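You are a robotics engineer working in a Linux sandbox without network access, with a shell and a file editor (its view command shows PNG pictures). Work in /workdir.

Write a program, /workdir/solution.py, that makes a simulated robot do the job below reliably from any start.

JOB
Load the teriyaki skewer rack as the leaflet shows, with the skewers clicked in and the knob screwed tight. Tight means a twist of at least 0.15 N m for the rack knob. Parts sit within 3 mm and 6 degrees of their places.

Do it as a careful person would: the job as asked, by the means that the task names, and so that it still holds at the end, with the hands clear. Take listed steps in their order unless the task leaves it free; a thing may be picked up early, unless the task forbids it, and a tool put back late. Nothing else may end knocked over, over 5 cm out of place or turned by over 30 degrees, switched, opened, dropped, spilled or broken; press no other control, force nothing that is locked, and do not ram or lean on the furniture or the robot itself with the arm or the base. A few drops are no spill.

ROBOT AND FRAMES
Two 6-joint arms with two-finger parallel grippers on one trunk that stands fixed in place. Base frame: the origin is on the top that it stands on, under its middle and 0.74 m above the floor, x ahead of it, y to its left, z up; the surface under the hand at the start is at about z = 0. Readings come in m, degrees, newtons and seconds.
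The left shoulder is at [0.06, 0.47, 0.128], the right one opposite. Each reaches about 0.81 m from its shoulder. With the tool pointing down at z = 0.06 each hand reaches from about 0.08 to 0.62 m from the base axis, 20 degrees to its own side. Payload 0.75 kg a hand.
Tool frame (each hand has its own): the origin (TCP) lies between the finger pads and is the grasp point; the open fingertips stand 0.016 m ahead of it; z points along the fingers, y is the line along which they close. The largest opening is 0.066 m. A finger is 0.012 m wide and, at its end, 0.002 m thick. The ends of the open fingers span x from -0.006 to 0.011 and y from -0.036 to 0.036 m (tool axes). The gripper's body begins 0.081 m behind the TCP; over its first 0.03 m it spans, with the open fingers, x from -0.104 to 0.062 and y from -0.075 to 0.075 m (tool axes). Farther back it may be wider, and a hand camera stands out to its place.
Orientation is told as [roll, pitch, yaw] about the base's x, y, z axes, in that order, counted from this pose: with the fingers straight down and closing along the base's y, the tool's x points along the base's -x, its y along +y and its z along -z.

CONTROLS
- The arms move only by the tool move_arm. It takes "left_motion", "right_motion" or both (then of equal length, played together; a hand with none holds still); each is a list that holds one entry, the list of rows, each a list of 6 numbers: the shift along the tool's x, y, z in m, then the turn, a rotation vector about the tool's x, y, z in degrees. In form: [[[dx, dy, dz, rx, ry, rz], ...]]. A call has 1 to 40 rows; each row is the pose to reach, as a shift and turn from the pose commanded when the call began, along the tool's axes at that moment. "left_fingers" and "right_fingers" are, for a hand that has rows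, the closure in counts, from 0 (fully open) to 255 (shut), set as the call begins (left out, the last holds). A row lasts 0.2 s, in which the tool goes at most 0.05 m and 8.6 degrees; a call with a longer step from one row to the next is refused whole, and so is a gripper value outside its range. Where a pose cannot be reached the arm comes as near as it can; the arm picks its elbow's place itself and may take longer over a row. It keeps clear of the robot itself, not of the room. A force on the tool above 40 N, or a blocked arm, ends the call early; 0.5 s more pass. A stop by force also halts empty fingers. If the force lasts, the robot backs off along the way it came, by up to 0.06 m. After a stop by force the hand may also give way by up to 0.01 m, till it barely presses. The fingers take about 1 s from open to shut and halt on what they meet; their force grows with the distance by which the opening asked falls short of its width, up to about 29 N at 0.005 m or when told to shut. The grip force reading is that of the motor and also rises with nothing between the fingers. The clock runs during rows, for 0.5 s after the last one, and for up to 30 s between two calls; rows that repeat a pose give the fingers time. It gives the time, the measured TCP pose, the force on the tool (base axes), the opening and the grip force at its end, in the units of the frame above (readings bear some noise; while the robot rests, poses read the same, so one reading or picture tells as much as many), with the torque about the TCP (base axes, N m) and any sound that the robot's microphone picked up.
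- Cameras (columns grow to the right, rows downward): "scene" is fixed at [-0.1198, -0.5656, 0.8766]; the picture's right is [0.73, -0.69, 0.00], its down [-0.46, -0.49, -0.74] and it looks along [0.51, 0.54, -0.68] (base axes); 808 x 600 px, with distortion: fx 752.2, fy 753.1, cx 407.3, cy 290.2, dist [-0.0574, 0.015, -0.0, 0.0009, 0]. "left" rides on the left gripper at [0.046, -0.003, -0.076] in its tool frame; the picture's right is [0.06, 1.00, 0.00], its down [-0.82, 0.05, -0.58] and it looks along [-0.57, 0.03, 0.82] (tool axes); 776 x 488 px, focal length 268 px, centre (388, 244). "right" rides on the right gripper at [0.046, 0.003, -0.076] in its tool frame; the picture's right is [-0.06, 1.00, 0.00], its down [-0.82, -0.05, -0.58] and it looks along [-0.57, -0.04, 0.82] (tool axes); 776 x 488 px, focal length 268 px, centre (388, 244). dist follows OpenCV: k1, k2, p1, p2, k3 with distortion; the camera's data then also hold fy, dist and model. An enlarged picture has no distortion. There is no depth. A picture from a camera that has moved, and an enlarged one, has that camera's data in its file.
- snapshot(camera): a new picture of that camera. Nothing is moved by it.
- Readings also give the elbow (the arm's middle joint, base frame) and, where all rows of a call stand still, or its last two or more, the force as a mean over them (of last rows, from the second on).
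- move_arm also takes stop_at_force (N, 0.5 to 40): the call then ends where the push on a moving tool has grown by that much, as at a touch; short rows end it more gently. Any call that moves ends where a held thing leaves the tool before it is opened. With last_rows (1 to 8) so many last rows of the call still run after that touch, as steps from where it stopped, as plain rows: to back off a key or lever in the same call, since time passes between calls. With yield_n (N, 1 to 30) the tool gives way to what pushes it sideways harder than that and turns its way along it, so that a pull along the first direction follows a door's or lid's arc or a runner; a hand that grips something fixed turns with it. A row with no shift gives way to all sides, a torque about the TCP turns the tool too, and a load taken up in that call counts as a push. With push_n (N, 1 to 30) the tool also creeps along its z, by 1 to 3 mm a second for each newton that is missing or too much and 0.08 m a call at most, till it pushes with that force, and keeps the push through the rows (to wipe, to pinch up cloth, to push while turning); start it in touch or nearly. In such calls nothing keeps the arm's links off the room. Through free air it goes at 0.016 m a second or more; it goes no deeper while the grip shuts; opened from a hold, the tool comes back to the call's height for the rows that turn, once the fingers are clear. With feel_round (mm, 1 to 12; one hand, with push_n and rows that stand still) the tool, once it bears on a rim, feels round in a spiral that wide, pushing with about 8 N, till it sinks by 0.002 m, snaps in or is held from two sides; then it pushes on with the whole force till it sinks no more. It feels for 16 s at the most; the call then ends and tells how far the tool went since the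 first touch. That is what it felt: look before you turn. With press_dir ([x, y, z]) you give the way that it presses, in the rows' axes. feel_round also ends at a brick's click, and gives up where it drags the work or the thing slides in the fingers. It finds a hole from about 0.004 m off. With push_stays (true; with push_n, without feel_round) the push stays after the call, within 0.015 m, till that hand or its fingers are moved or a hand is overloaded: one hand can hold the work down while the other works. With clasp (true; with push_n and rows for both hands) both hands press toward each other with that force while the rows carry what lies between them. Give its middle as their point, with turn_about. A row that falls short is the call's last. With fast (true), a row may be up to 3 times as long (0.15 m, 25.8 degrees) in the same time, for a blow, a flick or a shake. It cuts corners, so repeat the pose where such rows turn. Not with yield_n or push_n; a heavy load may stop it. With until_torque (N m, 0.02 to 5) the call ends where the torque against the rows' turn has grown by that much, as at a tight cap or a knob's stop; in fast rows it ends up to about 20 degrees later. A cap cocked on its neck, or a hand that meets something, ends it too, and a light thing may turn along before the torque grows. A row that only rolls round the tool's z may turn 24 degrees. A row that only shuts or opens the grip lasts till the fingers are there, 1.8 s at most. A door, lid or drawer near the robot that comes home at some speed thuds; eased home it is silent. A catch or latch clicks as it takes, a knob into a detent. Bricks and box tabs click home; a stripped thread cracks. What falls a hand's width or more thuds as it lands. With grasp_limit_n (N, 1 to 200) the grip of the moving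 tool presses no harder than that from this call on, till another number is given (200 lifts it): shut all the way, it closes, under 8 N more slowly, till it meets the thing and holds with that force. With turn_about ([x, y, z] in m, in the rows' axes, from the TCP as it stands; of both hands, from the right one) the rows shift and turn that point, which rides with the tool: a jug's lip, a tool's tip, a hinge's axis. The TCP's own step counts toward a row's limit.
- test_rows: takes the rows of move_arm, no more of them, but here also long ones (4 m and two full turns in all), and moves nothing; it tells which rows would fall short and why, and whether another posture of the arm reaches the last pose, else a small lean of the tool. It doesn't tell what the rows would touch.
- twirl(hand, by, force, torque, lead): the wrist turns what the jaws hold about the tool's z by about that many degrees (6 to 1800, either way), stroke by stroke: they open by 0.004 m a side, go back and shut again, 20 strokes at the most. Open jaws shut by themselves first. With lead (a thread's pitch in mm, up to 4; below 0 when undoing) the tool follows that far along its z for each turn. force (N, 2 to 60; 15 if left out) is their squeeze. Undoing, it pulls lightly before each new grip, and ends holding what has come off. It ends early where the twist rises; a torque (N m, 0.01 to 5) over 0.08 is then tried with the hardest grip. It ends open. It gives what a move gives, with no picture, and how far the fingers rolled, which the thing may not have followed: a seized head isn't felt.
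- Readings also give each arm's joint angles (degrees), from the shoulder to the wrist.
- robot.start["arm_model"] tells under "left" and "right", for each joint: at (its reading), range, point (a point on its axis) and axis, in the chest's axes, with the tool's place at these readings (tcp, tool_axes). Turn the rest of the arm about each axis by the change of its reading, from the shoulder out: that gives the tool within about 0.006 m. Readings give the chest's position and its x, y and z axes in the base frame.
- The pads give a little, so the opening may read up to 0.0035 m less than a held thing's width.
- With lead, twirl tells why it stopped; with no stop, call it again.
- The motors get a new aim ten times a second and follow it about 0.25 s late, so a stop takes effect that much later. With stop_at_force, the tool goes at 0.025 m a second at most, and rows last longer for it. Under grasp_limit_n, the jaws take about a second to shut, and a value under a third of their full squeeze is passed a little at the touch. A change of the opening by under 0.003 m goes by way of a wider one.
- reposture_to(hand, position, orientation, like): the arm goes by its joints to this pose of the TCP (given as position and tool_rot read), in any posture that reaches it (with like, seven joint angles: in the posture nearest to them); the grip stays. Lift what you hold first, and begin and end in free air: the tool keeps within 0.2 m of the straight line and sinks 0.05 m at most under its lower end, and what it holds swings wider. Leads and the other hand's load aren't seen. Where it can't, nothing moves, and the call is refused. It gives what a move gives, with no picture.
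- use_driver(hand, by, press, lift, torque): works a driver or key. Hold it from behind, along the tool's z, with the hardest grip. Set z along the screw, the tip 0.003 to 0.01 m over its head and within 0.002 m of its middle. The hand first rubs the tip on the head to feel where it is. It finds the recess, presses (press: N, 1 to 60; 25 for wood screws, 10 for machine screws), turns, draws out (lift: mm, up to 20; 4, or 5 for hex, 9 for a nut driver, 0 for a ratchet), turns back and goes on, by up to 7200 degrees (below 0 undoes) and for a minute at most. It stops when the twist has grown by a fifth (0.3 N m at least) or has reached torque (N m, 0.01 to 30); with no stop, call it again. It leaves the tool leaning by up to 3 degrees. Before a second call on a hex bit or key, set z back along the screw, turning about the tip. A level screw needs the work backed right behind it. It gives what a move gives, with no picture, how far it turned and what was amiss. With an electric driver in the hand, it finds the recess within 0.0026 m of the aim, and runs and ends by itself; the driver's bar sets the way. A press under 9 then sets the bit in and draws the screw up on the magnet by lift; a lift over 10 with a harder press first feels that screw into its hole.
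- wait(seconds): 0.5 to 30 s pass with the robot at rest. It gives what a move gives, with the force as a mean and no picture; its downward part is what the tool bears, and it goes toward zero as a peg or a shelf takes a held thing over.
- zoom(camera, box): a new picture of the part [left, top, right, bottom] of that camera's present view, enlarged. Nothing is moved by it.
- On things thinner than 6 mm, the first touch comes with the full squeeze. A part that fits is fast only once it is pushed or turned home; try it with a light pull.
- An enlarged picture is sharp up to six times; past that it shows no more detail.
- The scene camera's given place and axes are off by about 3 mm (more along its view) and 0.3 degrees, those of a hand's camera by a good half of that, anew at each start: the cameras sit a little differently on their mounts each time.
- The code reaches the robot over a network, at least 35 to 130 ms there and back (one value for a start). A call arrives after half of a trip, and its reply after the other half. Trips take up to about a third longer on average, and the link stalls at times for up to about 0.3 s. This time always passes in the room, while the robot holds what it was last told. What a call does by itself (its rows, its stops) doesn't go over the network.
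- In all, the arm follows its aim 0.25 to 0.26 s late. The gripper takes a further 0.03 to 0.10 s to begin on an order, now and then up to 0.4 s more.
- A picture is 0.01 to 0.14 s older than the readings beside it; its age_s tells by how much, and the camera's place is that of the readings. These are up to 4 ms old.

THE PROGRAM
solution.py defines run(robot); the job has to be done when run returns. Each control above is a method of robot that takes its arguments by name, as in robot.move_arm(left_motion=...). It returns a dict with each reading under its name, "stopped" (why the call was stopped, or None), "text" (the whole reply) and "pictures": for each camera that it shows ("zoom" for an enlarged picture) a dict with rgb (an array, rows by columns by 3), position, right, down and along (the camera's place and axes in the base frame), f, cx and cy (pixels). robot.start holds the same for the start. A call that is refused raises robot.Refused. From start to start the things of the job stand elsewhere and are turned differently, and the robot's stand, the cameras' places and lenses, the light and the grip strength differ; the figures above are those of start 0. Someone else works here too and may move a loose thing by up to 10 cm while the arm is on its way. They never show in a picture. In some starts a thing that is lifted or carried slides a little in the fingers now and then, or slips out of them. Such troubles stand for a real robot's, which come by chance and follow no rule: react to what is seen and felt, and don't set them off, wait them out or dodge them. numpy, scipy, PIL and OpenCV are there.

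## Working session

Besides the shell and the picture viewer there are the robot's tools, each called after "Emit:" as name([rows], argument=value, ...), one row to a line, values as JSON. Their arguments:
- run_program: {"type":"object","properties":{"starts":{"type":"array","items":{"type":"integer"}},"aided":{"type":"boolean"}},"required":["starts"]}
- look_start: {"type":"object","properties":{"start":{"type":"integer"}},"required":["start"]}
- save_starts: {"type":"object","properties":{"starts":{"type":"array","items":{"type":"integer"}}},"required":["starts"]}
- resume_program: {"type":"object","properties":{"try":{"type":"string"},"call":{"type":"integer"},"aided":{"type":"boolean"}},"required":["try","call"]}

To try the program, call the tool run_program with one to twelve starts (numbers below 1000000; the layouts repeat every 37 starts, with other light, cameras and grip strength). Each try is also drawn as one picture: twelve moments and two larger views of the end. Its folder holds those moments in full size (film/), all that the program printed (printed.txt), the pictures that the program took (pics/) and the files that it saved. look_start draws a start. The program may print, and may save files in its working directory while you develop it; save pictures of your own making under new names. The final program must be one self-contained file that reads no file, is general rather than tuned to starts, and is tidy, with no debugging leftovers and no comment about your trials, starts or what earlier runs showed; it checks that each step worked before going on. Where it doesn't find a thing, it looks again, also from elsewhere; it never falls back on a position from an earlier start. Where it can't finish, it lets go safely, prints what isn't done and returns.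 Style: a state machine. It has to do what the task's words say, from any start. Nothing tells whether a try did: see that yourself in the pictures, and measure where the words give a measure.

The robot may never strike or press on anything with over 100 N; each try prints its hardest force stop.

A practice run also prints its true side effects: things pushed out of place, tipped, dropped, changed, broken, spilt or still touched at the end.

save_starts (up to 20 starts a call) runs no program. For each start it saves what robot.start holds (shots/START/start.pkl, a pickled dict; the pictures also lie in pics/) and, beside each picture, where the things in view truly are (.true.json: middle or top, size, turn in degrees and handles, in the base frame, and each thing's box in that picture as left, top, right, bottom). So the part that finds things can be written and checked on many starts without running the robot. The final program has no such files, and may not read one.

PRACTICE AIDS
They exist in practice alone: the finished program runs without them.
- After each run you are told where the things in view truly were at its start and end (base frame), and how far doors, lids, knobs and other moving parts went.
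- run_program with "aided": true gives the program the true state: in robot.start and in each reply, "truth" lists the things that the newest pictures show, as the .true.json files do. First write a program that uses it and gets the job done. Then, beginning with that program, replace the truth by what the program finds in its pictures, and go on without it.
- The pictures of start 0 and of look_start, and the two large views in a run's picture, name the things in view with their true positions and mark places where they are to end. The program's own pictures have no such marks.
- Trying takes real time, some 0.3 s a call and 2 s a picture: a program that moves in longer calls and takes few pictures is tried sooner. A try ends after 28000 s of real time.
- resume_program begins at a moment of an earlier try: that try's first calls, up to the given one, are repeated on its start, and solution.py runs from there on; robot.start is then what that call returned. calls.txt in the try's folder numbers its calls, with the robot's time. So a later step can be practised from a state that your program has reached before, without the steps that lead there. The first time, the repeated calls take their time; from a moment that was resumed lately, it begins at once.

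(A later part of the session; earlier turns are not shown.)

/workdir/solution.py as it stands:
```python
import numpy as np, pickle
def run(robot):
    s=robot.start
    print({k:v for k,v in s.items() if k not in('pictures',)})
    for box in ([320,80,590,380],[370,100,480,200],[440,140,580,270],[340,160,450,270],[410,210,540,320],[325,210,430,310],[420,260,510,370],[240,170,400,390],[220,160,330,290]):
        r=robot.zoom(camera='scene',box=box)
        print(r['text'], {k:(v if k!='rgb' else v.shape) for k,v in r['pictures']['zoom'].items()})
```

View /workdir/pics/m1.png

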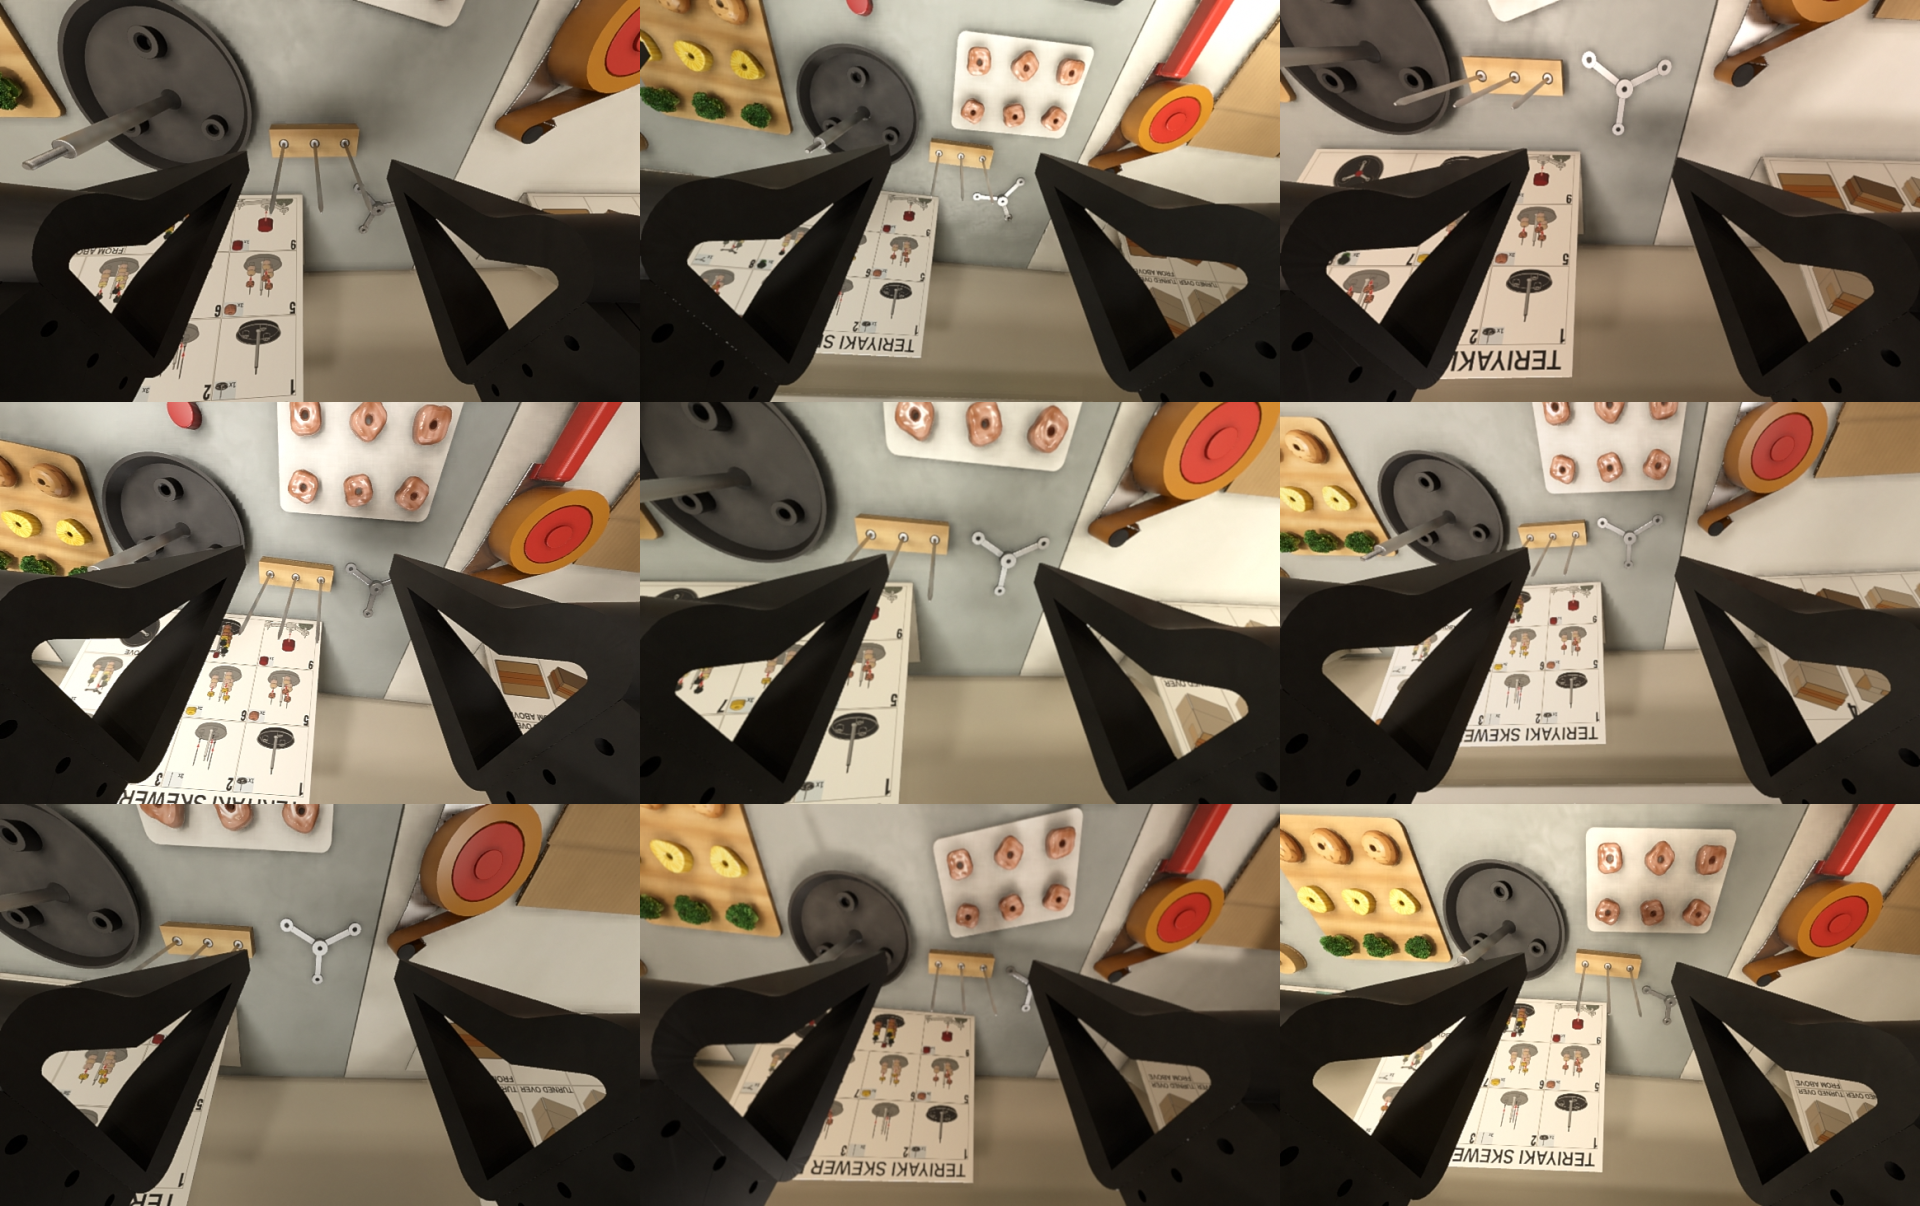

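```bash
cd /workdir; cat > dev/x_core.py <<'E'
import numpy as np, cv2, pickle, time
from scipy.spatial.transform import Rotation as Rot
np.set_printoptions(precision=4,suppress=True,linewidth=170)
DOWN=np.diag([-1.,1,-1])
class Log:
    def __init__(s,robot):
        s.r=robot; s.start=robot.start; s.Refused=robot.Refused; s.n=0
        s.f=open('log.pkl','wb'); s.put('start',{},robot.start,0)
    def put(s,name,kw,rep,dt):
        d={k:v for k,v in rep.items() if k!='pictures'}
        d['pictures']={c:{k:v for k,v in p.items() if k!='rgb'} for c,p in rep.get('pictures',{}).items()}
        pickle.dump((s.n,name,kw,d,dt),s.f); s.f.flush(); s.n+=1
    def __getattr__(s,name):
        def f(**kw):
            t=time.time(); rep=getattr(s.r,name)(**kw); s.put(name,kw,rep,time.time()-t); return rep
        return f
def rpy(a): return Rot.from_euler('xyz',a,degrees=True).as_matrix()@DOWN
def aim(yaw,tilt=0,spin=0): return Rot.from_euler('ZYZ',[yaw,-tilt,spin],degrees=True).as_matrix()@DOWN
class Arm:
    def __init__(s,robot,side):
        s.robot=robot; s.side=side; s.take(robot.start); s.sh=np.array([.06,.47 if side=='left' else -.47,.128])
        s.cp=s.p.copy(); s.cR=s.R.copy()
    def take(s,r):
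        s.rep=r; s.p=np.array(r[s.side+'_position']); s.R=rpy(r[s.side+'_tool_rot']); s.q=np.array(r[s.side+'_joint angles']); s.F=np.array(r[s.side+'_wrist_force']); s.gap=r[s.side+'_finger_gap']
    def az(s,p): return np.degrees(np.arctan2(p[1]-s.sh[1],p[0]-s.sh[0]))
    def rows(s,rows,fingers=None,**kw):
        rows=np.array(rows,float)
        kw[s.side+'_motion']=[rows.tolist()]
        if fingers is not None: kw[s.side+'_fingers']=int(fingers)
        r=s.robot.move_arm(**kw); s.take(r)
        s.cp=s.cp+s.cR@rows[-1,:3]; s.cR=s.cR@Rot.from_rotvec(rows[-1,3:],degrees=True).as_matrix()
        if r['stopped']: print('STOP',r['stopped'])
        return r
    def go(s,p,R=None,step=.04,hold=1,**kw):
        R=s.cR if R is None else R
        d=np.r_[s.cR.T@(np.array(p)-s.cp),Rot.from_matrix(s.cR.T@R).as_rotvec(degrees=True)]
        n=int(max(1,np.ceil(np.linalg.norm(d[:3])/step),np.ceil(np.linalg.norm(d[3:])/8)))
        return s.rows([d*min(1,(i+1)/n) for i in range(n+hold)],**kw)
    def err(s): return np.r_[(s.p-s.cp)*1000,Rot.from_matrix(s.R@s.cR.T).as_rotvec(degrees=True)].round(1)
E
cat > dev/e1.py <<'E'
def run(robot):
    robot=Log(robot)
    L=Arm(robot,'left'); R=Arm(robot,'right')
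    L.cR=aim(0)
    r=L.go(L.cp+[0,0,.3-L.cp[2]]); print(r['text'],list(r['pictures']),list(r))
    for p,t,sp in [((.25,.4,.28),0,0),((.25,.3,.28),0,0),((.28,.2,.28),0,0),((.28,.2,.28),0,30),((.28,.2,.28),0,-30),((.33,.17,.25),0,0),((.33,.17,.25),-20,0),((.28,.22,.25),20,0),((.28,.1,.25),0,0),((.25,.05,.2),0,0),((.25,.05,.12),20,0),((.22,.25,.2),0,0),((.24,.39,.15),0,0),((.24,.39,.10),-15,0),((.24,.39,.25),-15,0),((.33,.35,.3),-20,0)]:
        L.go(p,aim(L.az(p),t,sp),hold=2); print(p,t,sp,L.err(),L.q,L.F)
        r=robot.snapshot(camera='left')
    print(r['text'],list(r))
    p=np.array((.33,.17,.26)); L.go(p,aim(L.az(p),0,0))
    for ax in range(3):
        for k in [1]*8+[-1]*14+[1]*6:
            d=np.zeros(6); d[ax]=k*.001
            L.rows([d]); print(ax,k,(L.cR.T@(L.p-p)*1000).round(1),L.err()[3:],L.q,L.F)
E
cat dev/x_core.py dev/e1.py > solution.py
```

```text
(no output)
```

Emit:
run_program(starts=[0,1,2,4], aided=true)

```text
start 0: the program ran to its end; ended at 109 s after 118 calls; force stops 0; side effects: none; picture: runs/003_start0/film.png
truly, at the start (base frame, m): skewer rack middle [0.361, 0.145, 0.094], turned -90.0 degrees; chicken chunk middle [0.22, 0.445, 0.02], turned 107.0 degrees; chicken chunk middle [0.241, 0.376, 0.02], turned 154.0 degrees; chicken chunk middle [0.262, 0.307, 0.02], turned -159.0 degrees; mushroom cap middle [0.25, -0.027, 0.021], turned 118.0 degrees; mushroom cap middle [0.247, -0.099, 0.021], turned 165.0 degrees; mushroom cap middle [0.243, -0.171, 0.021], turned -148.0 degrees; chicken chunk middle [0.289, 0.466, 0.02], turned 169.0 degrees; chicken chunk middle [0.31, 0.397, 0.02], turned -144.0 degrees; chicken chunk middle [0.331, 0.328, 0.02], turned -97.0 degrees; pineapple chunk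 middle [0.32, -0.031, 0.018], turned -180.0 degrees; pineapple chunk middle [0.317, -0.104, 0.018], turned -133.0 degrees; pineapple chunk middle [0.315, -0.176, 0.018], turned -86.0 degrees; broccoli crown middle [0.394, -0.034, 0.029], turned -149.0 degrees; broccoli crown middle [0.39, -0.106, 0.029], turned -102.0 degrees; broccoli crown middle [0.387, -0.178, 0.029], turned -55.0 degrees
truly, at the end (base frame, m): skewer rack middle [0.361, 0.145, 0.094], turned -90.0 degrees; chicken chunk middle [0.22, 0.445, 0.02], turned 107.0 degrees; chicken chunk middle [0.241, 0.376, 0.02], turned 154.0 degrees; chicken chunk middle [0.262, 0.307, 0.02], turned -159.0 degrees; mushroom cap middle [0.25, -0.027, 0.021], turned 118.0 degrees; mushroom cap middle [0.247, -0.099, 0.021], turned 165.0 degrees; mushroom cap middle [0.243, -0.171, 0.021], turned -148.0 degrees; chicken chunk middle [0.289, 0.466, 0.02], turned 169.0 degrees; chicken chunk middle [0.31, 0.397, 0.02], turned -144.0 degrees; chicken chunk middle [0.331, 0.328, 0.02], turned -97.0 degrees; pineapple chunk middle [0.32, -0.031, 0.018], turned -180.0 degrees; pineapple chunk middle [0.317, -0.104, 0.018], turned -133.0 degrees; pineapple chunk middle [0.315, -0.176, 0.018], turned -86.0 degrees; broccoli crown middle [0.394, -0.034, 0.029], turned -149.0 degrees; broccoli crown middle [0.39, -0.106, 0.029], turned -102.0 degrees; broccoli crown middle [0.387, -0.178, 0.029], turned -55.0 degrees
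 1 [-2.3 -2.4  5.5] [1.1 1.2 0. ] [48.3 10.8  0.  71.1  0.2 99.8  0.2] [ 3.9 -4.8  2.9]
2 1 [-2.6 -1.9  5.8] [1.  1.2 0. ] [48.2 10.7  0.  71.2  0.2 99.6  0.2] [ 3.3 -4.2  4.3]
2 1 [-2.3 -1.9  8.6] [1.1 1.2 0. ] [48.2 10.7  0.  71.7  0.2 99.3  0.2] [ 4.6 -5.5  2.5]
2 1 [-2.4 -2.   9.1] [1.1 1.3 0. ] [48.2 10.7  0.  71.9  0.2 99.1  0.2] [ 3.3 -5.8  3.6]
2 1 [-2.4 -1.9 10. ] [1.1 1.2 0. ] [48.2 10.7  0.  72.   0.2 98.9  0.1] [ 3.9 -5.   2.8]
2 1 [-2.3 -1.8 11.1] [1.1 1.2 0. ] [48.2 10.7  0.  72.2  0.2 98.7  0.1] [ 4.4 -5.3  3.5]
2 1 [-2.9 -1.8 11.9] [1.1 1.2 0. ] [48.2 10.7  0.  72.4  0.2 98.5  0.1] [ 3.9 -4.9  2.3]
2 -1 [-2.9 -1.8 12.1] [1.1 1.2 0. ] [48.2 10.7  0.  72.5  0.2 98.5  0.1] [ 3.6 -4.8  2.9]
2 -1 [-2.4 -1.7 12.1] [1.1 1.3 0. ] [48.2 10.7  0.  72.5  0.2 98.6  0.1] [ 1.8 -2.6  1.1]
2 -1 [-1.3 -1.6 11.9] [1.3 1.4 0. ] [48.2 10.6  0.  72.5  0.2 98.8  0.1] [ 2.3 -2.  -0.8]
2 -1 [-0.4 -1.6 11.8] [1.4 1.6 0. ] [48.1 10.6  0.  72.5  0.2 99.   0.1] [-1.3  1.1 -1.7]
2 -1 [ 0.2 -1.7 11.4] [1.6 1.7 0. ] [48.1 10.6  0.  72.4  0.2 99.3  0.1] [-0.6  0.4 -3.2]
2 -1 [ 0.6 -1.3 10.2] [1.6 1.8 0. ] [48.1 10.6  0.  72.2  0.2 99.6  0.1] [-2.   1.5 -3.4]
2 -1 [ 0.6 -1.2  9.7] [1.6 1.8 0. ] [48.1 10.6  0.  72.2  0.2 99.6  0.1] [-1.7  1.6 -4.5]
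2 -1 [ 0.6 -1.4  7.7] [1.6 1.7 0. ] [48.1 10.6  0.  71.8  0.2 99.9  0.1] [-2.5  1.1 -4. ]
2 -1 [ 0.5 -1.3  6.4] [1.5 1.6 0. ] [ 48.1  10.6   0.   71.5   0.2 100.2   0.1] [-2.5  1.4 -3.9]
2 -1 [ 0.6 -1.2  4.8] [1.4 1.6 0. ] [ 48.1  10.6   0.   71.2   0.2 100.4   0.1] [-3.4  3.3 -3.1]
2 -1 [ 0.5 -1.3  3.8] [1.4 1.6 0. ] [ 48.1  10.6   0.   71.    0.2 100.5   0.1] [-3.3  1.9 -3.5]
2 -1 [ 0.6 -1.3  2.6] [1.4 1.5 0. ] [ 48.1  10.6   0.   70.8   0.2 100.8   0.1] [-2.6  3.  -3.8]
2 -1 [ 0.8 -1.4  0.5] [1.4 1.5 0. ] [ 48.1  10.6   0.   70.4   0.2 101.1   0.1] [-2.6  4.4 -3.3]
2 -1 [ 0.9 -1.1 -0. ] [1.4 1.5 0. ] [ 48.1  10.6   0.   70.3   0.2 101.2   0.1] [-3.   3.2 -3.8]
2 1 [ 0.8 -1.  -0.2] [1.4 1.5 0. ] [ 48.1  10.6   0.   70.2   0.2 101.2   0.1] [-0.7  1.4 -2.3]
2 1 [ 0.4 -1.1 -0.3] [1.3 1.4 0. ] [ 48.1  10.6   0.   70.2   0.2 101.1   0.1] [-0.1  0.  -1.6]
2 1 [-0.2 -1.  -0.5] [1.1 1.3 0. ] [ 48.1  10.6   0.   70.2   0.2 100.9   0.1] [ 1.3 -0.2  0.8]
2 1 [-1.7 -1.  -0.3] [0.8 1.  0. ] [ 48.1  10.6   0.   70.2   0.2 100.5   0.1] [ 2.2 -3.3  2.6]
2 1 [-1.5 -1.1  1.6] [0.9 1.1 0. ] [ 48.1  10.6   0.   70.6   0.2 100.3   0.1] [ 3.2 -5.1  2.7]
2 1 [-1.5 -1.1  3.1] [1.  1.2 0. ] [ 48.1  10.5   0.   70.9   0.2 100.1   0.1] [ 3.8 -4.6  3.1]

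start 1: the program ran to its end; ended at 95 s after 118 calls; force stops 0; side effects: none; picture: runs/003_start1/film.png
truly, at the start (base frame, m): skewer rack middle [0.379, 0.095, 0.094], turned -91.0 degrees; chicken chunk middle [0.181, 0.41, 0.02], turned 81.0 degrees; chicken chunk middle [0.169, 0.339, 0.02], turned 128.0 degrees; chicken chunk middle [0.158, 0.268, 0.02], turned 175.0 degrees; mushroom cap middle [0.226, -0.081, 0.021], turned 122.0 degrees; mushroom cap middle [0.228, -0.153, 0.021], turned 169.0 degrees; mushroom cap middle [0.229, -0.225, 0.021], turned -144.0 degrees; chicken chunk middle [0.252, 0.398, 0.02], turned 143.0 degrees; chicken chunk middle [0.24, 0.327, 0.02], turned -170.0 degrees; chicken chunk middle [0.229, 0.256, 0.02], turned -123.0 degrees; pineapple chunk middle [0.297, -0.08, 0.018], turned -176.0 degrees; pineapple chunk middle [0.299, -0.153, 0.018], turned -129.0 degrees; pineapple chunk middle [0.301, -0.226, 0.018], turned -82.0 degrees; broccoli crown middle [0.37, -0.078, 0.029], turned -145.0 degrees; broccoli crown middle [0.371, -0.15, 0.029], turned -98.0 degrees; broccoli crown middle [0.373, -0.222, 0.029], turned -51.0 degrees
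truly, at the end (base frame, m): skewer rack middle [0.379, 0.095, 0.094], turned -91.0 degrees; chicken chunk middle [0.181, 0.41, 0.02], turned 81.0 degrees; chicken chunk middle [0.169, 0.339, 0.02], turned 128.0 degrees; chicken chunk middle [0.158, 0.268, 0.02], turned 175.0 degrees; mushroom cap middle [0.226, -0.081, 0.021], turned 122.0 degrees; mushroom cap middle [0.228, -0.153, 0.021], turned 169.0 degrees; mushroom cap middle [0.229, -0.225, 0.021], turned -144.0 degrees; chicken chunk middle [0.252, 0.398, 0.02], turned 143.0 degrees; chicken chunk middle [0.24, 0.327, 0.02], turned -170.0 degrees; chicken chunk middle [0.229, 0.256, 0.02], turned -123.0 degrees; pineapple chunk middle [0.297, -0.08, 0.018], turned -176.0 degrees; pineapple chunk middle [0.299, -0.153, 0.018], turned -129.0 degrees; pineapple chunk middle [0.301, -0.226, 0.018], turned -82.0 degrees; broccoli crown middle [0.37, -0.078, 0.029], turned -145.0 degrees; broccoli crown middle [0.371, -0.15, 0.029], turned -98.0 degrees; broccoli crown middle [0.373, -0.222, 0.029], turned -51.0 degrees
1.1  0.7 -0.1] [48.4 10.7  0.  70.8 -0.2 99.9  0.2] [ 3.5 -5.7  3.4]
2 1 [-2.4 -2.1  5.7] [ 1.2  0.9 -0.1] [48.4 10.7  0.  71.3 -0.2 99.6  0.2] [ 3.5 -4.6  2.7]
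2 1 [-2.2 -2.   6.7] [ 1.2  0.9 -0.1] [48.4 10.7  0.  71.4 -0.2 99.5  0.2] [ 4.5 -5.1  3.4]
2 1 [-2.2 -2.   8.5] [ 1.3  0.9 -0.1] [48.4 10.7  0.  71.8 -0.2 99.1  0.2] [ 4.3 -5.2  2.5]
2 1 [-2.2 -1.9  9.8] [ 1.3  0.9 -0.1] [48.4 10.6  0.  72.1 -0.2 98.9  0.2] [ 4.3 -5.1  2.8]
2 1 [-2.4 -1.8 11.1] [1.3 0.9 0. ] [48.4 10.6  0.  72.4 -0.2 98.7  0.2] [ 4.3 -5.   3.1]
2 1 [-2.4 -1.7 11.4] [1.3 0.9 0. ] [48.3 10.6  0.  72.4 -0.2 98.6  0.2] [ 3.6 -6.3  3.6]
2 -1 [-2.4 -1.7 11.4] [1.3 0.9 0. ] [48.3 10.6  0.  72.5 -0.2 98.6  0.2] [-0.1 -2.5 -0.3]
2 -1 [-1.7 -1.8 11.4] [1.5 1.1 0. ] [48.3 10.6  0.  72.4 -0.2 98.8  0.2] [ 0.1  0.3 -1.4]
2 -1 [-1.  -1.6 11.3] [1.6 1.2 0. ] [48.3 10.6  0.  72.4 -0.2 99.   0.2] [-0.4 -0.2 -2.7]
2 -1 [-0.4 -1.5 11. ] [1.7 1.3 0. ] [48.3 10.6  0.  72.4 -0.2 99.2  0.2] [-1.7  0.9 -3.9]
2 -1 [ 0.3 -1.6 10.2] [1.8 1.3 0. ] [48.3 10.6  0.  72.3 -0.2 99.4  0.2] [-2.2  1.3 -3.4]
2 -1 [ 0.2 -1.6  8.3] [1.7 1.3 0. ] [48.3 10.6  0.  71.9 -0.2 99.6  0.2] [-2.2  1.1 -4.3]
2 -1 [ 0.1 -1.4  7.4] [1.7 1.3 0. ] [48.3 10.6  0.  71.7 -0.2 99.8  0.2] [-0.4 -0.1 -2.2]
2 -1 [ 0.6 -1.4  7. ] [1.8 1.3 0. ] [ 48.3  10.6   0.   71.7  -0.2 100.    0.2] [-1.7  1.8 -4.3]
2 -1 [ 0.1 -1.4  4.2] [1.6 1.2 0. ] [ 48.3  10.6   0.   71.2  -0.2 100.3   0.2] [-3.   2.5 -3.5]
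2 -1 [ 0.1 -1.4  3.1] [1.5 1.1 0. ] [ 48.3  10.5   0.   70.9  -0.2 100.4   0.2] [-3.3  2.7 -3.1]
2 -1 [-0.  -1.3  2.6] [1.5 1.1 0. ] [ 48.3  10.5   0.   70.8  -0.2 100.5   0.2] [-2.1  3.6 -3.8]
2 -1 [ 0.1 -1.2  0.5] [1.5 1.1 0. ] [ 48.3  10.5   0.   70.4  -0.2 100.8   0.2] [-3.1  3.4 -4.4]
2 -1 [ 0.3 -1.4 -0.7] [1.4 1.  0. ] [ 48.3  10.5   0.   70.2  -0.2 101.    0.2] [-2.9  2.7 -3.9]
2 -1 [ 0.2 -1.3 -1.8] [1.4 1.  0. ] [ 48.3  10.5   0.   70.   -0.2 101.3   0.2] [-2.5  3.4 -4.4]
2 1 [ 0.2 -1.3 -2. ] [1.4 1.  0. ] [ 48.3  10.5   0.   69.9  -0.2 101.3   0.2] [-2.4  1.7 -2.3]
2 1 [-0.3 -1.3 -2. ] [1.2 0.9 0. ] [ 48.3  10.5   0.   69.9  -0.2 101.1   0.2] [-1.2  0.1  0.5]
2 1 [-1.1 -1.3 -2. ] [1.1 0.7 0. ] [ 48.3  10.5   0.   69.9  -0.2 100.9   0.2] [ 2.2 -2.1  1.6]
2 1 [-1.6 -1.3 -1.5] [1.  0.7 0. ] [ 48.3  10.5   0.   70.   -0.2 100.7   0.2] [ 2.3 -3.8  2.7]
2 1 [-1.9 -1.3 -0.5] [1.  0.6 0. ] [ 48.3  10.5   0.   70.2  -0.2 100.4   0.2] [ 3.  -3.2  3.7]
2 1 [-1.3 -1.1  1.9] [1.2 0.8 0. ] [ 48.3  10.5   0.   70.7  -0.2 100.2   0.2] [ 3.2 -4.6  2.4]

start 2: the program ran to its end; ended at 97 s after 118 calls; force stops 0; side effects: none; picture: runs/003_start2/film.png
truly, at the start (base frame, m): skewer rack middle [0.36, 0.144, 0.094], turned -92.0 degrees; chicken chunk middle [0.249, 0.475, 0.02], turned 92.0 degrees; chicken chunk middle [0.252, 0.403, 0.02], turned 139.0 degrees; chicken chunk middle [0.255, 0.331, 0.02], turned -174.0 degrees; mushroom cap middle [0.239, -0.02, 0.021], turned 119.0 degrees; mushroom cap middle [0.236, -0.092, 0.021], turned 166.0 degrees; mushroom cap middle [0.233, -0.163, 0.021], turned -147.0 degrees; chicken chunk middle [0.321, 0.478, 0.02], turned 154.0 degrees; chicken chunk middle [0.324, 0.406, 0.02], turned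 -159.0 degrees; chicken chunk middle [0.327, 0.334, 0.02], turned -112.0 degrees; pineapple chunk middle [0.309, -0.023, 0.018], turned -179.0 degrees; pineapple chunk middle [0.307, -0.096, 0.018], turned -132.0 degrees; pineapple chunk middle [0.305, -0.168, 0.018], turned -85.0 degrees; broccoli crown middle [0.383, -0.025, 0.029], turned -148.0 degrees; broccoli crown middle [0.38, -0.097, 0.029], turned -101.0 degrees; broccoli crown middle [0.377, -0.169, 0.029], turned -54.0 degrees
truly, at the end (base frame, m): skewer rack middle [0.36, 0.144, 0.094], turned -92.0 degrees; chicken chunk middle [0.249, 0.475, 0.02], turned 92.0 degrees; chicken chunk middle [0.252, 0.403, 0.02], turned 139.0 degrees; chicken chunk middle [0.255, 0.331, 0.02], turned -174.0 degrees; mushroom cap middle [0.239, -0.02, 0.021], turned 119.0 degrees; mushroom cap middle [0.236, -0.092, 0.021], turned 166.0 degrees; mushroom cap middle [0.233, -0.163, 0.021], turned -147.0 degrees; chicken chunk middle [0.321, 0.478, 0.02], turned 154.0 degrees; chicken chunk middle [0.324, 0.406, 0.02], turned -159.0 degrees; chicken chunk middle [0.327, 0.334, 0.02], turned -112.0 degrees; pineapple chunk middle [0.309, -0.023, 0.018], turned -179.0 degrees; pineapple chunk middle [0.307, -0.096, 0.018], turned -132.0 degrees; pineapple chunk middle [0.305, -0.168, 0.018], turned -85.0 degrees; broccoli crown middle [0.383, -0.025, 0.029], turned -148.0 degrees; broccoli crown middle [0.38, -0.097, 0.029], turned -101.0 degrees; broccoli crown middle [0.377, -0.169, 0.029], turned -54.0 degrees
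9   1.1 100.9  -2.8] [ 2.7 -3.   3.2]
2 1 [ 56.   66.  -37.1] [-2.3 -1.   8.4] [ 36.6  -1.1   0.   78.1   1.1 100.8  -2.8] [ 4.1 -3.3  3.4]
2 1 [ 56.3  65.9 -34.7] [-2.2 -0.9  8.4] [ 36.6  -1.1   0.   78.6   1.1 100.5  -2.8] [ 4.8 -3.8  3.7]
2 1 [ 55.9  66.  -34.2] [-2.3 -1.   8.4] [ 36.6  -1.2   0.   78.7   1.1 100.3  -2.8] [ 3.8 -3.   3.3]
2 1 [ 55.5  66.3 -34.2] [-2.3 -1.   8.4] [ 36.6  -1.2   0.   78.7   1.1 100.2  -2.8] [ 3.7 -2.8  3.9]
2 -1 [ 55.5  66.3 -34.1] [-2.3 -1.   8.4] [ 36.6  -1.2   0.   78.7   1.1 100.2  -2.8] [ 3.3 -3.2  3. ]
2 -1 [ 56.1  66.2 -34.1] [-2.2 -0.9  8.4] [ 36.6  -1.2   0.   78.8   1.1 100.3  -2.8] [ 1.6 -2.1  0. ]
2 -1 [ 56.9  66.  -34.2] [-2.1 -0.8  8.4] [ 36.6  -1.2   0.   78.8   1.1 100.5  -2.8] [ 0.1 -0.6 -1.9]
2 -1 [ 57.7  66.1 -34.3] [-2.  -0.6  8.4] [ 36.6  -1.2   0.   78.7   1.1 100.7  -2.8] [-1.5  1.5 -4.1]
2 -1 [ 58.1  66.2 -35. ] [-1.9 -0.5  8.4] [ 36.6  -1.2   0.   78.6   1.1 101.   -2.8] [-1.6  0.5 -3.9]
2 -1 [ 58.1  66.2 -35.2] [-2.  -0.6  8.4] [ 36.6  -1.2   0.   78.6   1.1 101.   -2.8] [-1.   0.6 -2.9]
2 -1 [ 58.6  66.1 -35.5] [-1.9 -0.5  8.4] [ 36.6  -1.2   0.   78.5   1.1 101.1  -2.8] [-1.6  1.3 -3.4]
2 -1 [ 58.4  65.8 -38.1] [-2.  -0.7  8.4] [ 36.6  -1.2   0.   78.1   1.1 101.4  -2.8] [-2.1  1.8 -4.3]
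2 -1 [ 58.7  65.7 -38.3] [-2.  -0.6  8.4] [ 36.6  -1.2   0.   78.    1.1 101.5  -2.8] [-1.4 -0.2 -3.4]
2 -1 [ 58.9  65.8 -40.1] [-2.  -0.7  8.4] [ 36.6  -1.2   0.   77.6   1.1 101.8  -2.8] [-2.5  2.  -3.9]
2 -1 [ 58.9  65.8 -41.9] [-2.1 -0.8  8.4] [ 36.6  -1.2   0.   77.3   1.1 102.1  -2.8] [-2.4  1.4 -3.4]
2 -1 [ 59.1  65.7 -43.5] [-2.1 -0.8  8.4] [ 36.6  -1.2   0.   77.    1.1 102.3  -2.8] [-2.8  1.3 -3.3]
2 -1 [ 59.3  65.8 -43.9] [-2.1 -0.8  8.4] [ 36.6  -1.2   0.   76.9   1.1 102.4  -2.8] [-1.9  1.4 -3.3]
2 -1 [ 59.4  65.6 -47.1] [-2.2 -0.9  8.4] [ 36.6  -1.2   0.   76.3   1.1 102.8  -2.8] [-3.3  2.7 -3.6]
2 1 [ 59.2  65.6 -47.2] [-2.3 -1.   8.4] [ 36.6  -1.2   0.   76.3   1.1 102.8  -2.8] [-1.7  0.7 -1.7]
2 1 [ 58.6  66.  -47.3] [-2.5 -1.1  8.4] [ 36.6  -1.2   0.   76.3   1.1 102.6  -2.8] [-1.1  0.9 -0.9]
2 1 [ 57.8  66.  -47.3] [-2.6 -1.3  8.4] [ 36.6  -1.2   0.   76.3   1.1 102.4  -2.8] [-0.1 -0.6  1.5]
2 1 [ 57.4  66.2 -46.6] [-2.6 -1.3  8.4] [ 36.6  -1.2   0.   76.4   1.1 102.2  -2.8] [ 2.2 -2.9  3.4]
2 1 [ 57.2  66.2 -46.2] [-2.7 -1.3  8.4] [ 36.6  -1.2   0.   76.5   1.1 102.1  -2.8] [ 2.  -0.6  2.5]
2 1 [ 57.   66.2 -44.3] [-2.6 -1.3  8.4] [ 36.6  -1.2   0.   76.8   1.1 101.8  -2.8] [ 2.5 -1.3  3. ]

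start 4: the program ran to its end; ended at 104 s after 118 calls; force stops 0; side effects: none; picture: runs/003_start4/film.png
truly, at the start (base frame, m): skewer rack middle [0.361, 0.145, 0.094], turned -90.0 degrees; chicken chunk middle [0.198, 0.468, 0.02], turned 93.0 degrees; chicken chunk middle [0.201, 0.396, 0.02], turned 140.0 degrees; chicken chunk middle [0.205, 0.324, 0.02], turned -173.0 degrees; mushroom cap middle [0.313, -0.016, 0.021], turned 117.0 degrees; mushroom cap middle [0.307, -0.087, 0.021], turned 164.0 degrees; mushroom cap middle [0.302, -0.159, 0.021], turned -149.0 degrees; chicken chunk middle [0.269, 0.472, 0.02], turned 155.0 degrees; chicken chunk middle [0.273, 0.4, 0.02], turned -158.0 degrees; chicken chunk middle [0.277, 0.328, 0.02], turned -111.0 degrees; pineapple chunk middle [0.383, -0.021, 0.018], turned 179.0 degrees; pineapple chunk middle [0.378, -0.094, 0.018], turned -134.0 degrees; pineapple chunk middle [0.374, -0.167, 0.018], turned -87.0 degrees; broccoli crown middle [0.457, -0.026, 0.029], turned -150.0 degrees; broccoli crown middle [0.451, -0.098, 0.029], turned -103.0 degrees; broccoli crown middle [0.445, -0.17, 0.029], turned -56.0 degrees
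truly, at the end (base frame, m): skewer rack middle [0.361, 0.145, 0.094], turned -90.0 degrees; chicken chunk middle [0.198, 0.468, 0.02], turned 93.0 degrees; chicken chunk middle [0.201, 0.396, 0.02], turned 140.0 degrees; chicken chunk middle [0.205, 0.324, 0.02], turned -173.0 degrees; mushroom cap middle [0.313, -0.016, 0.021], turned 117.0 degrees; mushroom cap middle [0.307, -0.087, 0.021], turned 164.0 degrees; mushroom cap middle [0.302, -0.159, 0.021], turned -149.0 degrees; chicken chunk middle [0.269, 0.472, 0.02], turned 155.0 degrees; chicken chunk middle [0.273, 0.4, 0.02], turned -158.0 degrees; chicken chunk middle [0.277, 0.328, 0.02], turned -111.0 degrees; pineapple chunk middle [0.383, -0.021, 0.018], turned 179.0 degrees; pineapple chunk middle [0.378, -0.094, 0.018], turned -134.0 degrees; pineapple chunk middle [0.374, -0.167, 0.018], turned -87.0 degrees; broccoli crown middle [0.457, -0.026, 0.029], turned -150.0 degrees; broccoli crown middle [0.451, -0.098, 0.029], turned -103.0 degrees; broccoli crown middle [0.445, -0.17, 0.029], turned -56.0 degrees
 3.6]
2 1 [ 60.2  66.2 -36.2] [-2.9 -1.1  8.6] [36.3 -2.3  0.  79.7  1.5 99.9 -2.9] [ 5.2 -3.2  3.5]
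2 1 [ 59.9  66.2 -36.2] [-2.9 -1.2  8.6] [36.3 -2.3  0.  79.7  1.5 99.7 -2.9] [ 4.  -2.5  2.5]
2 1 [ 59.4  66.4 -35.5] [-3.  -1.3  8.7] [36.3 -2.3  0.  79.9  1.5 99.5 -2.9] [ 3.6 -3.   3. ]
2 1 [ 59.6  66.4 -33.7] [-2.9 -1.2  8.7] [36.3 -2.3  0.  80.2  1.5 99.3 -2.9] [ 4.1 -3.   3.1]
2 1 [ 59.5  66.5 -32.4] [-2.9 -1.2  8.7] [36.2 -2.3  0.  80.5  1.5 99.1 -2.9] [ 3.5 -2.7  3. ]
2 -1 [ 59.6  66.5 -32.3] [-2.9 -1.2  8.7] [36.2 -2.4  0.  80.5  1.5 99.1 -2.9] [ 3.5 -4.2  2.8]
2 -1 [ 60.   66.5 -32.3] [-2.9 -1.1  8.7] [36.2 -2.4  0.  80.5  1.5 99.2 -2.9] [ 0.4 -0.9  0.6]
2 -1 [ 60.4  66.4 -32.4] [-2.7 -1.   8.7] [36.2 -2.4  0.  80.5  1.5 99.4 -2.9] [ 0.4  0.4 -0.7]
2 -1 [ 61.2  66.4 -33.1] [-2.7 -0.9  8.7] [36.2 -2.4  0.  80.4  1.5 99.7 -2.9] [-3.1  1.1 -3.5]
2 -1 [ 61.6  66.2 -34.5] [-2.7 -0.9  8.7] [36.2 -2.4  0.  80.1  1.5 99.9 -2.9] [-1.9  1.3 -3.4]
2 -1 [ 61.8  66.1 -35.9] [-2.7 -0.9  8.7] [ 36.2  -2.4   0.   79.9   1.5 100.1  -2.9] [-2.1  2.9 -3.1]
2 -1 [ 61.6  66.4 -37.1] [-2.7 -0.9  8.7] [ 36.2  -2.4   0.   79.6   1.5 100.4  -2.9] [-2.5  2.  -4.6]
2 -1 [ 61.7  66.3 -38.9] [-2.7 -1.   8.7] [ 36.2  -2.4   0.   79.3   1.5 100.6  -2.9] [-3.2  1.  -3.7]
2 -1 [ 61.9  66.3 -39.8] [-2.8 -1.1  8.7] [ 36.2  -2.4   0.   79.1   1.5 100.7  -2.9] [-2.7  1.9 -4.1]
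2 -1 [ 62.1  66.4 -40.9] [-2.8 -1.1  8.6] [ 36.2  -2.4   0.   78.9   1.5 100.9  -2.9] [-2.6  2.9 -4. ]
2 -1 [ 62.3  66.1 -42. ] [-2.8 -1.1  8.6] [ 36.2  -2.4   0.   78.7   1.5 101.1  -2.9] [-3.7  2.8 -4. ]
2 -1 [ 62.7  66.4 -43.2] [-2.8 -1.1  8.6] [ 36.2  -2.4   0.   78.4   1.5 101.4  -2.9] [-3.2  1.7 -3.2]
2 -1 [ 63.   66.1 -44.5] [-2.8 -1.1  8.6] [ 36.2  -2.4   0.   78.2   1.5 101.6  -2.9] [-3.3  1.8 -3.3]
2 -1 [ 63.   66.1 -44.6] [-2.8 -1.1  8.6] [ 36.2  -2.4   0.   78.1   1.5 101.7  -2.9] [-2.   1.4 -3.2]
2 1 [ 63.   66.1 -44.8] [-2.8 -1.1  8.6] [ 36.2  -2.4   0.   78.1   1.5 101.7  -2.9] [-2.6  1.6 -1.9]
2 1 [ 62.4  66.5 -44.8] [-2.9 -1.2  8.7] [ 36.2  -2.4   0.   78.1   1.5 101.5  -2.9] [ 0.5 -0.8 -0.1]
2 1 [ 61.8  66.6 -44.8] [-3.1 -1.3  8.7] [ 36.2  -2.4   0.   78.1   1.5 101.3  -2.9] [-0.7 -1.   0.6]
2 1 [ 61.1  66.6 -45. ] [-3.2 -1.5  8.7] [ 36.2  -2.4   0.   78.1   1.5 101.1  -2.9] [ 1.8 -2.7  2.1]
2 1 [ 60.8  66.8 -44.1] [-3.3 -1.6  8.7] [ 36.2  -2.4   0.   78.3   1.5 100.9  -2.9] [ 2.5 -1.8  3. ]
2 1 [ 60.6  66.9 -43.7] [-3.3 -1.6  8.7] [ 36.2  -2.4   0.   78.4   1.5 100.7  -2.9] [ 2.2 -0.6  2.8]
```

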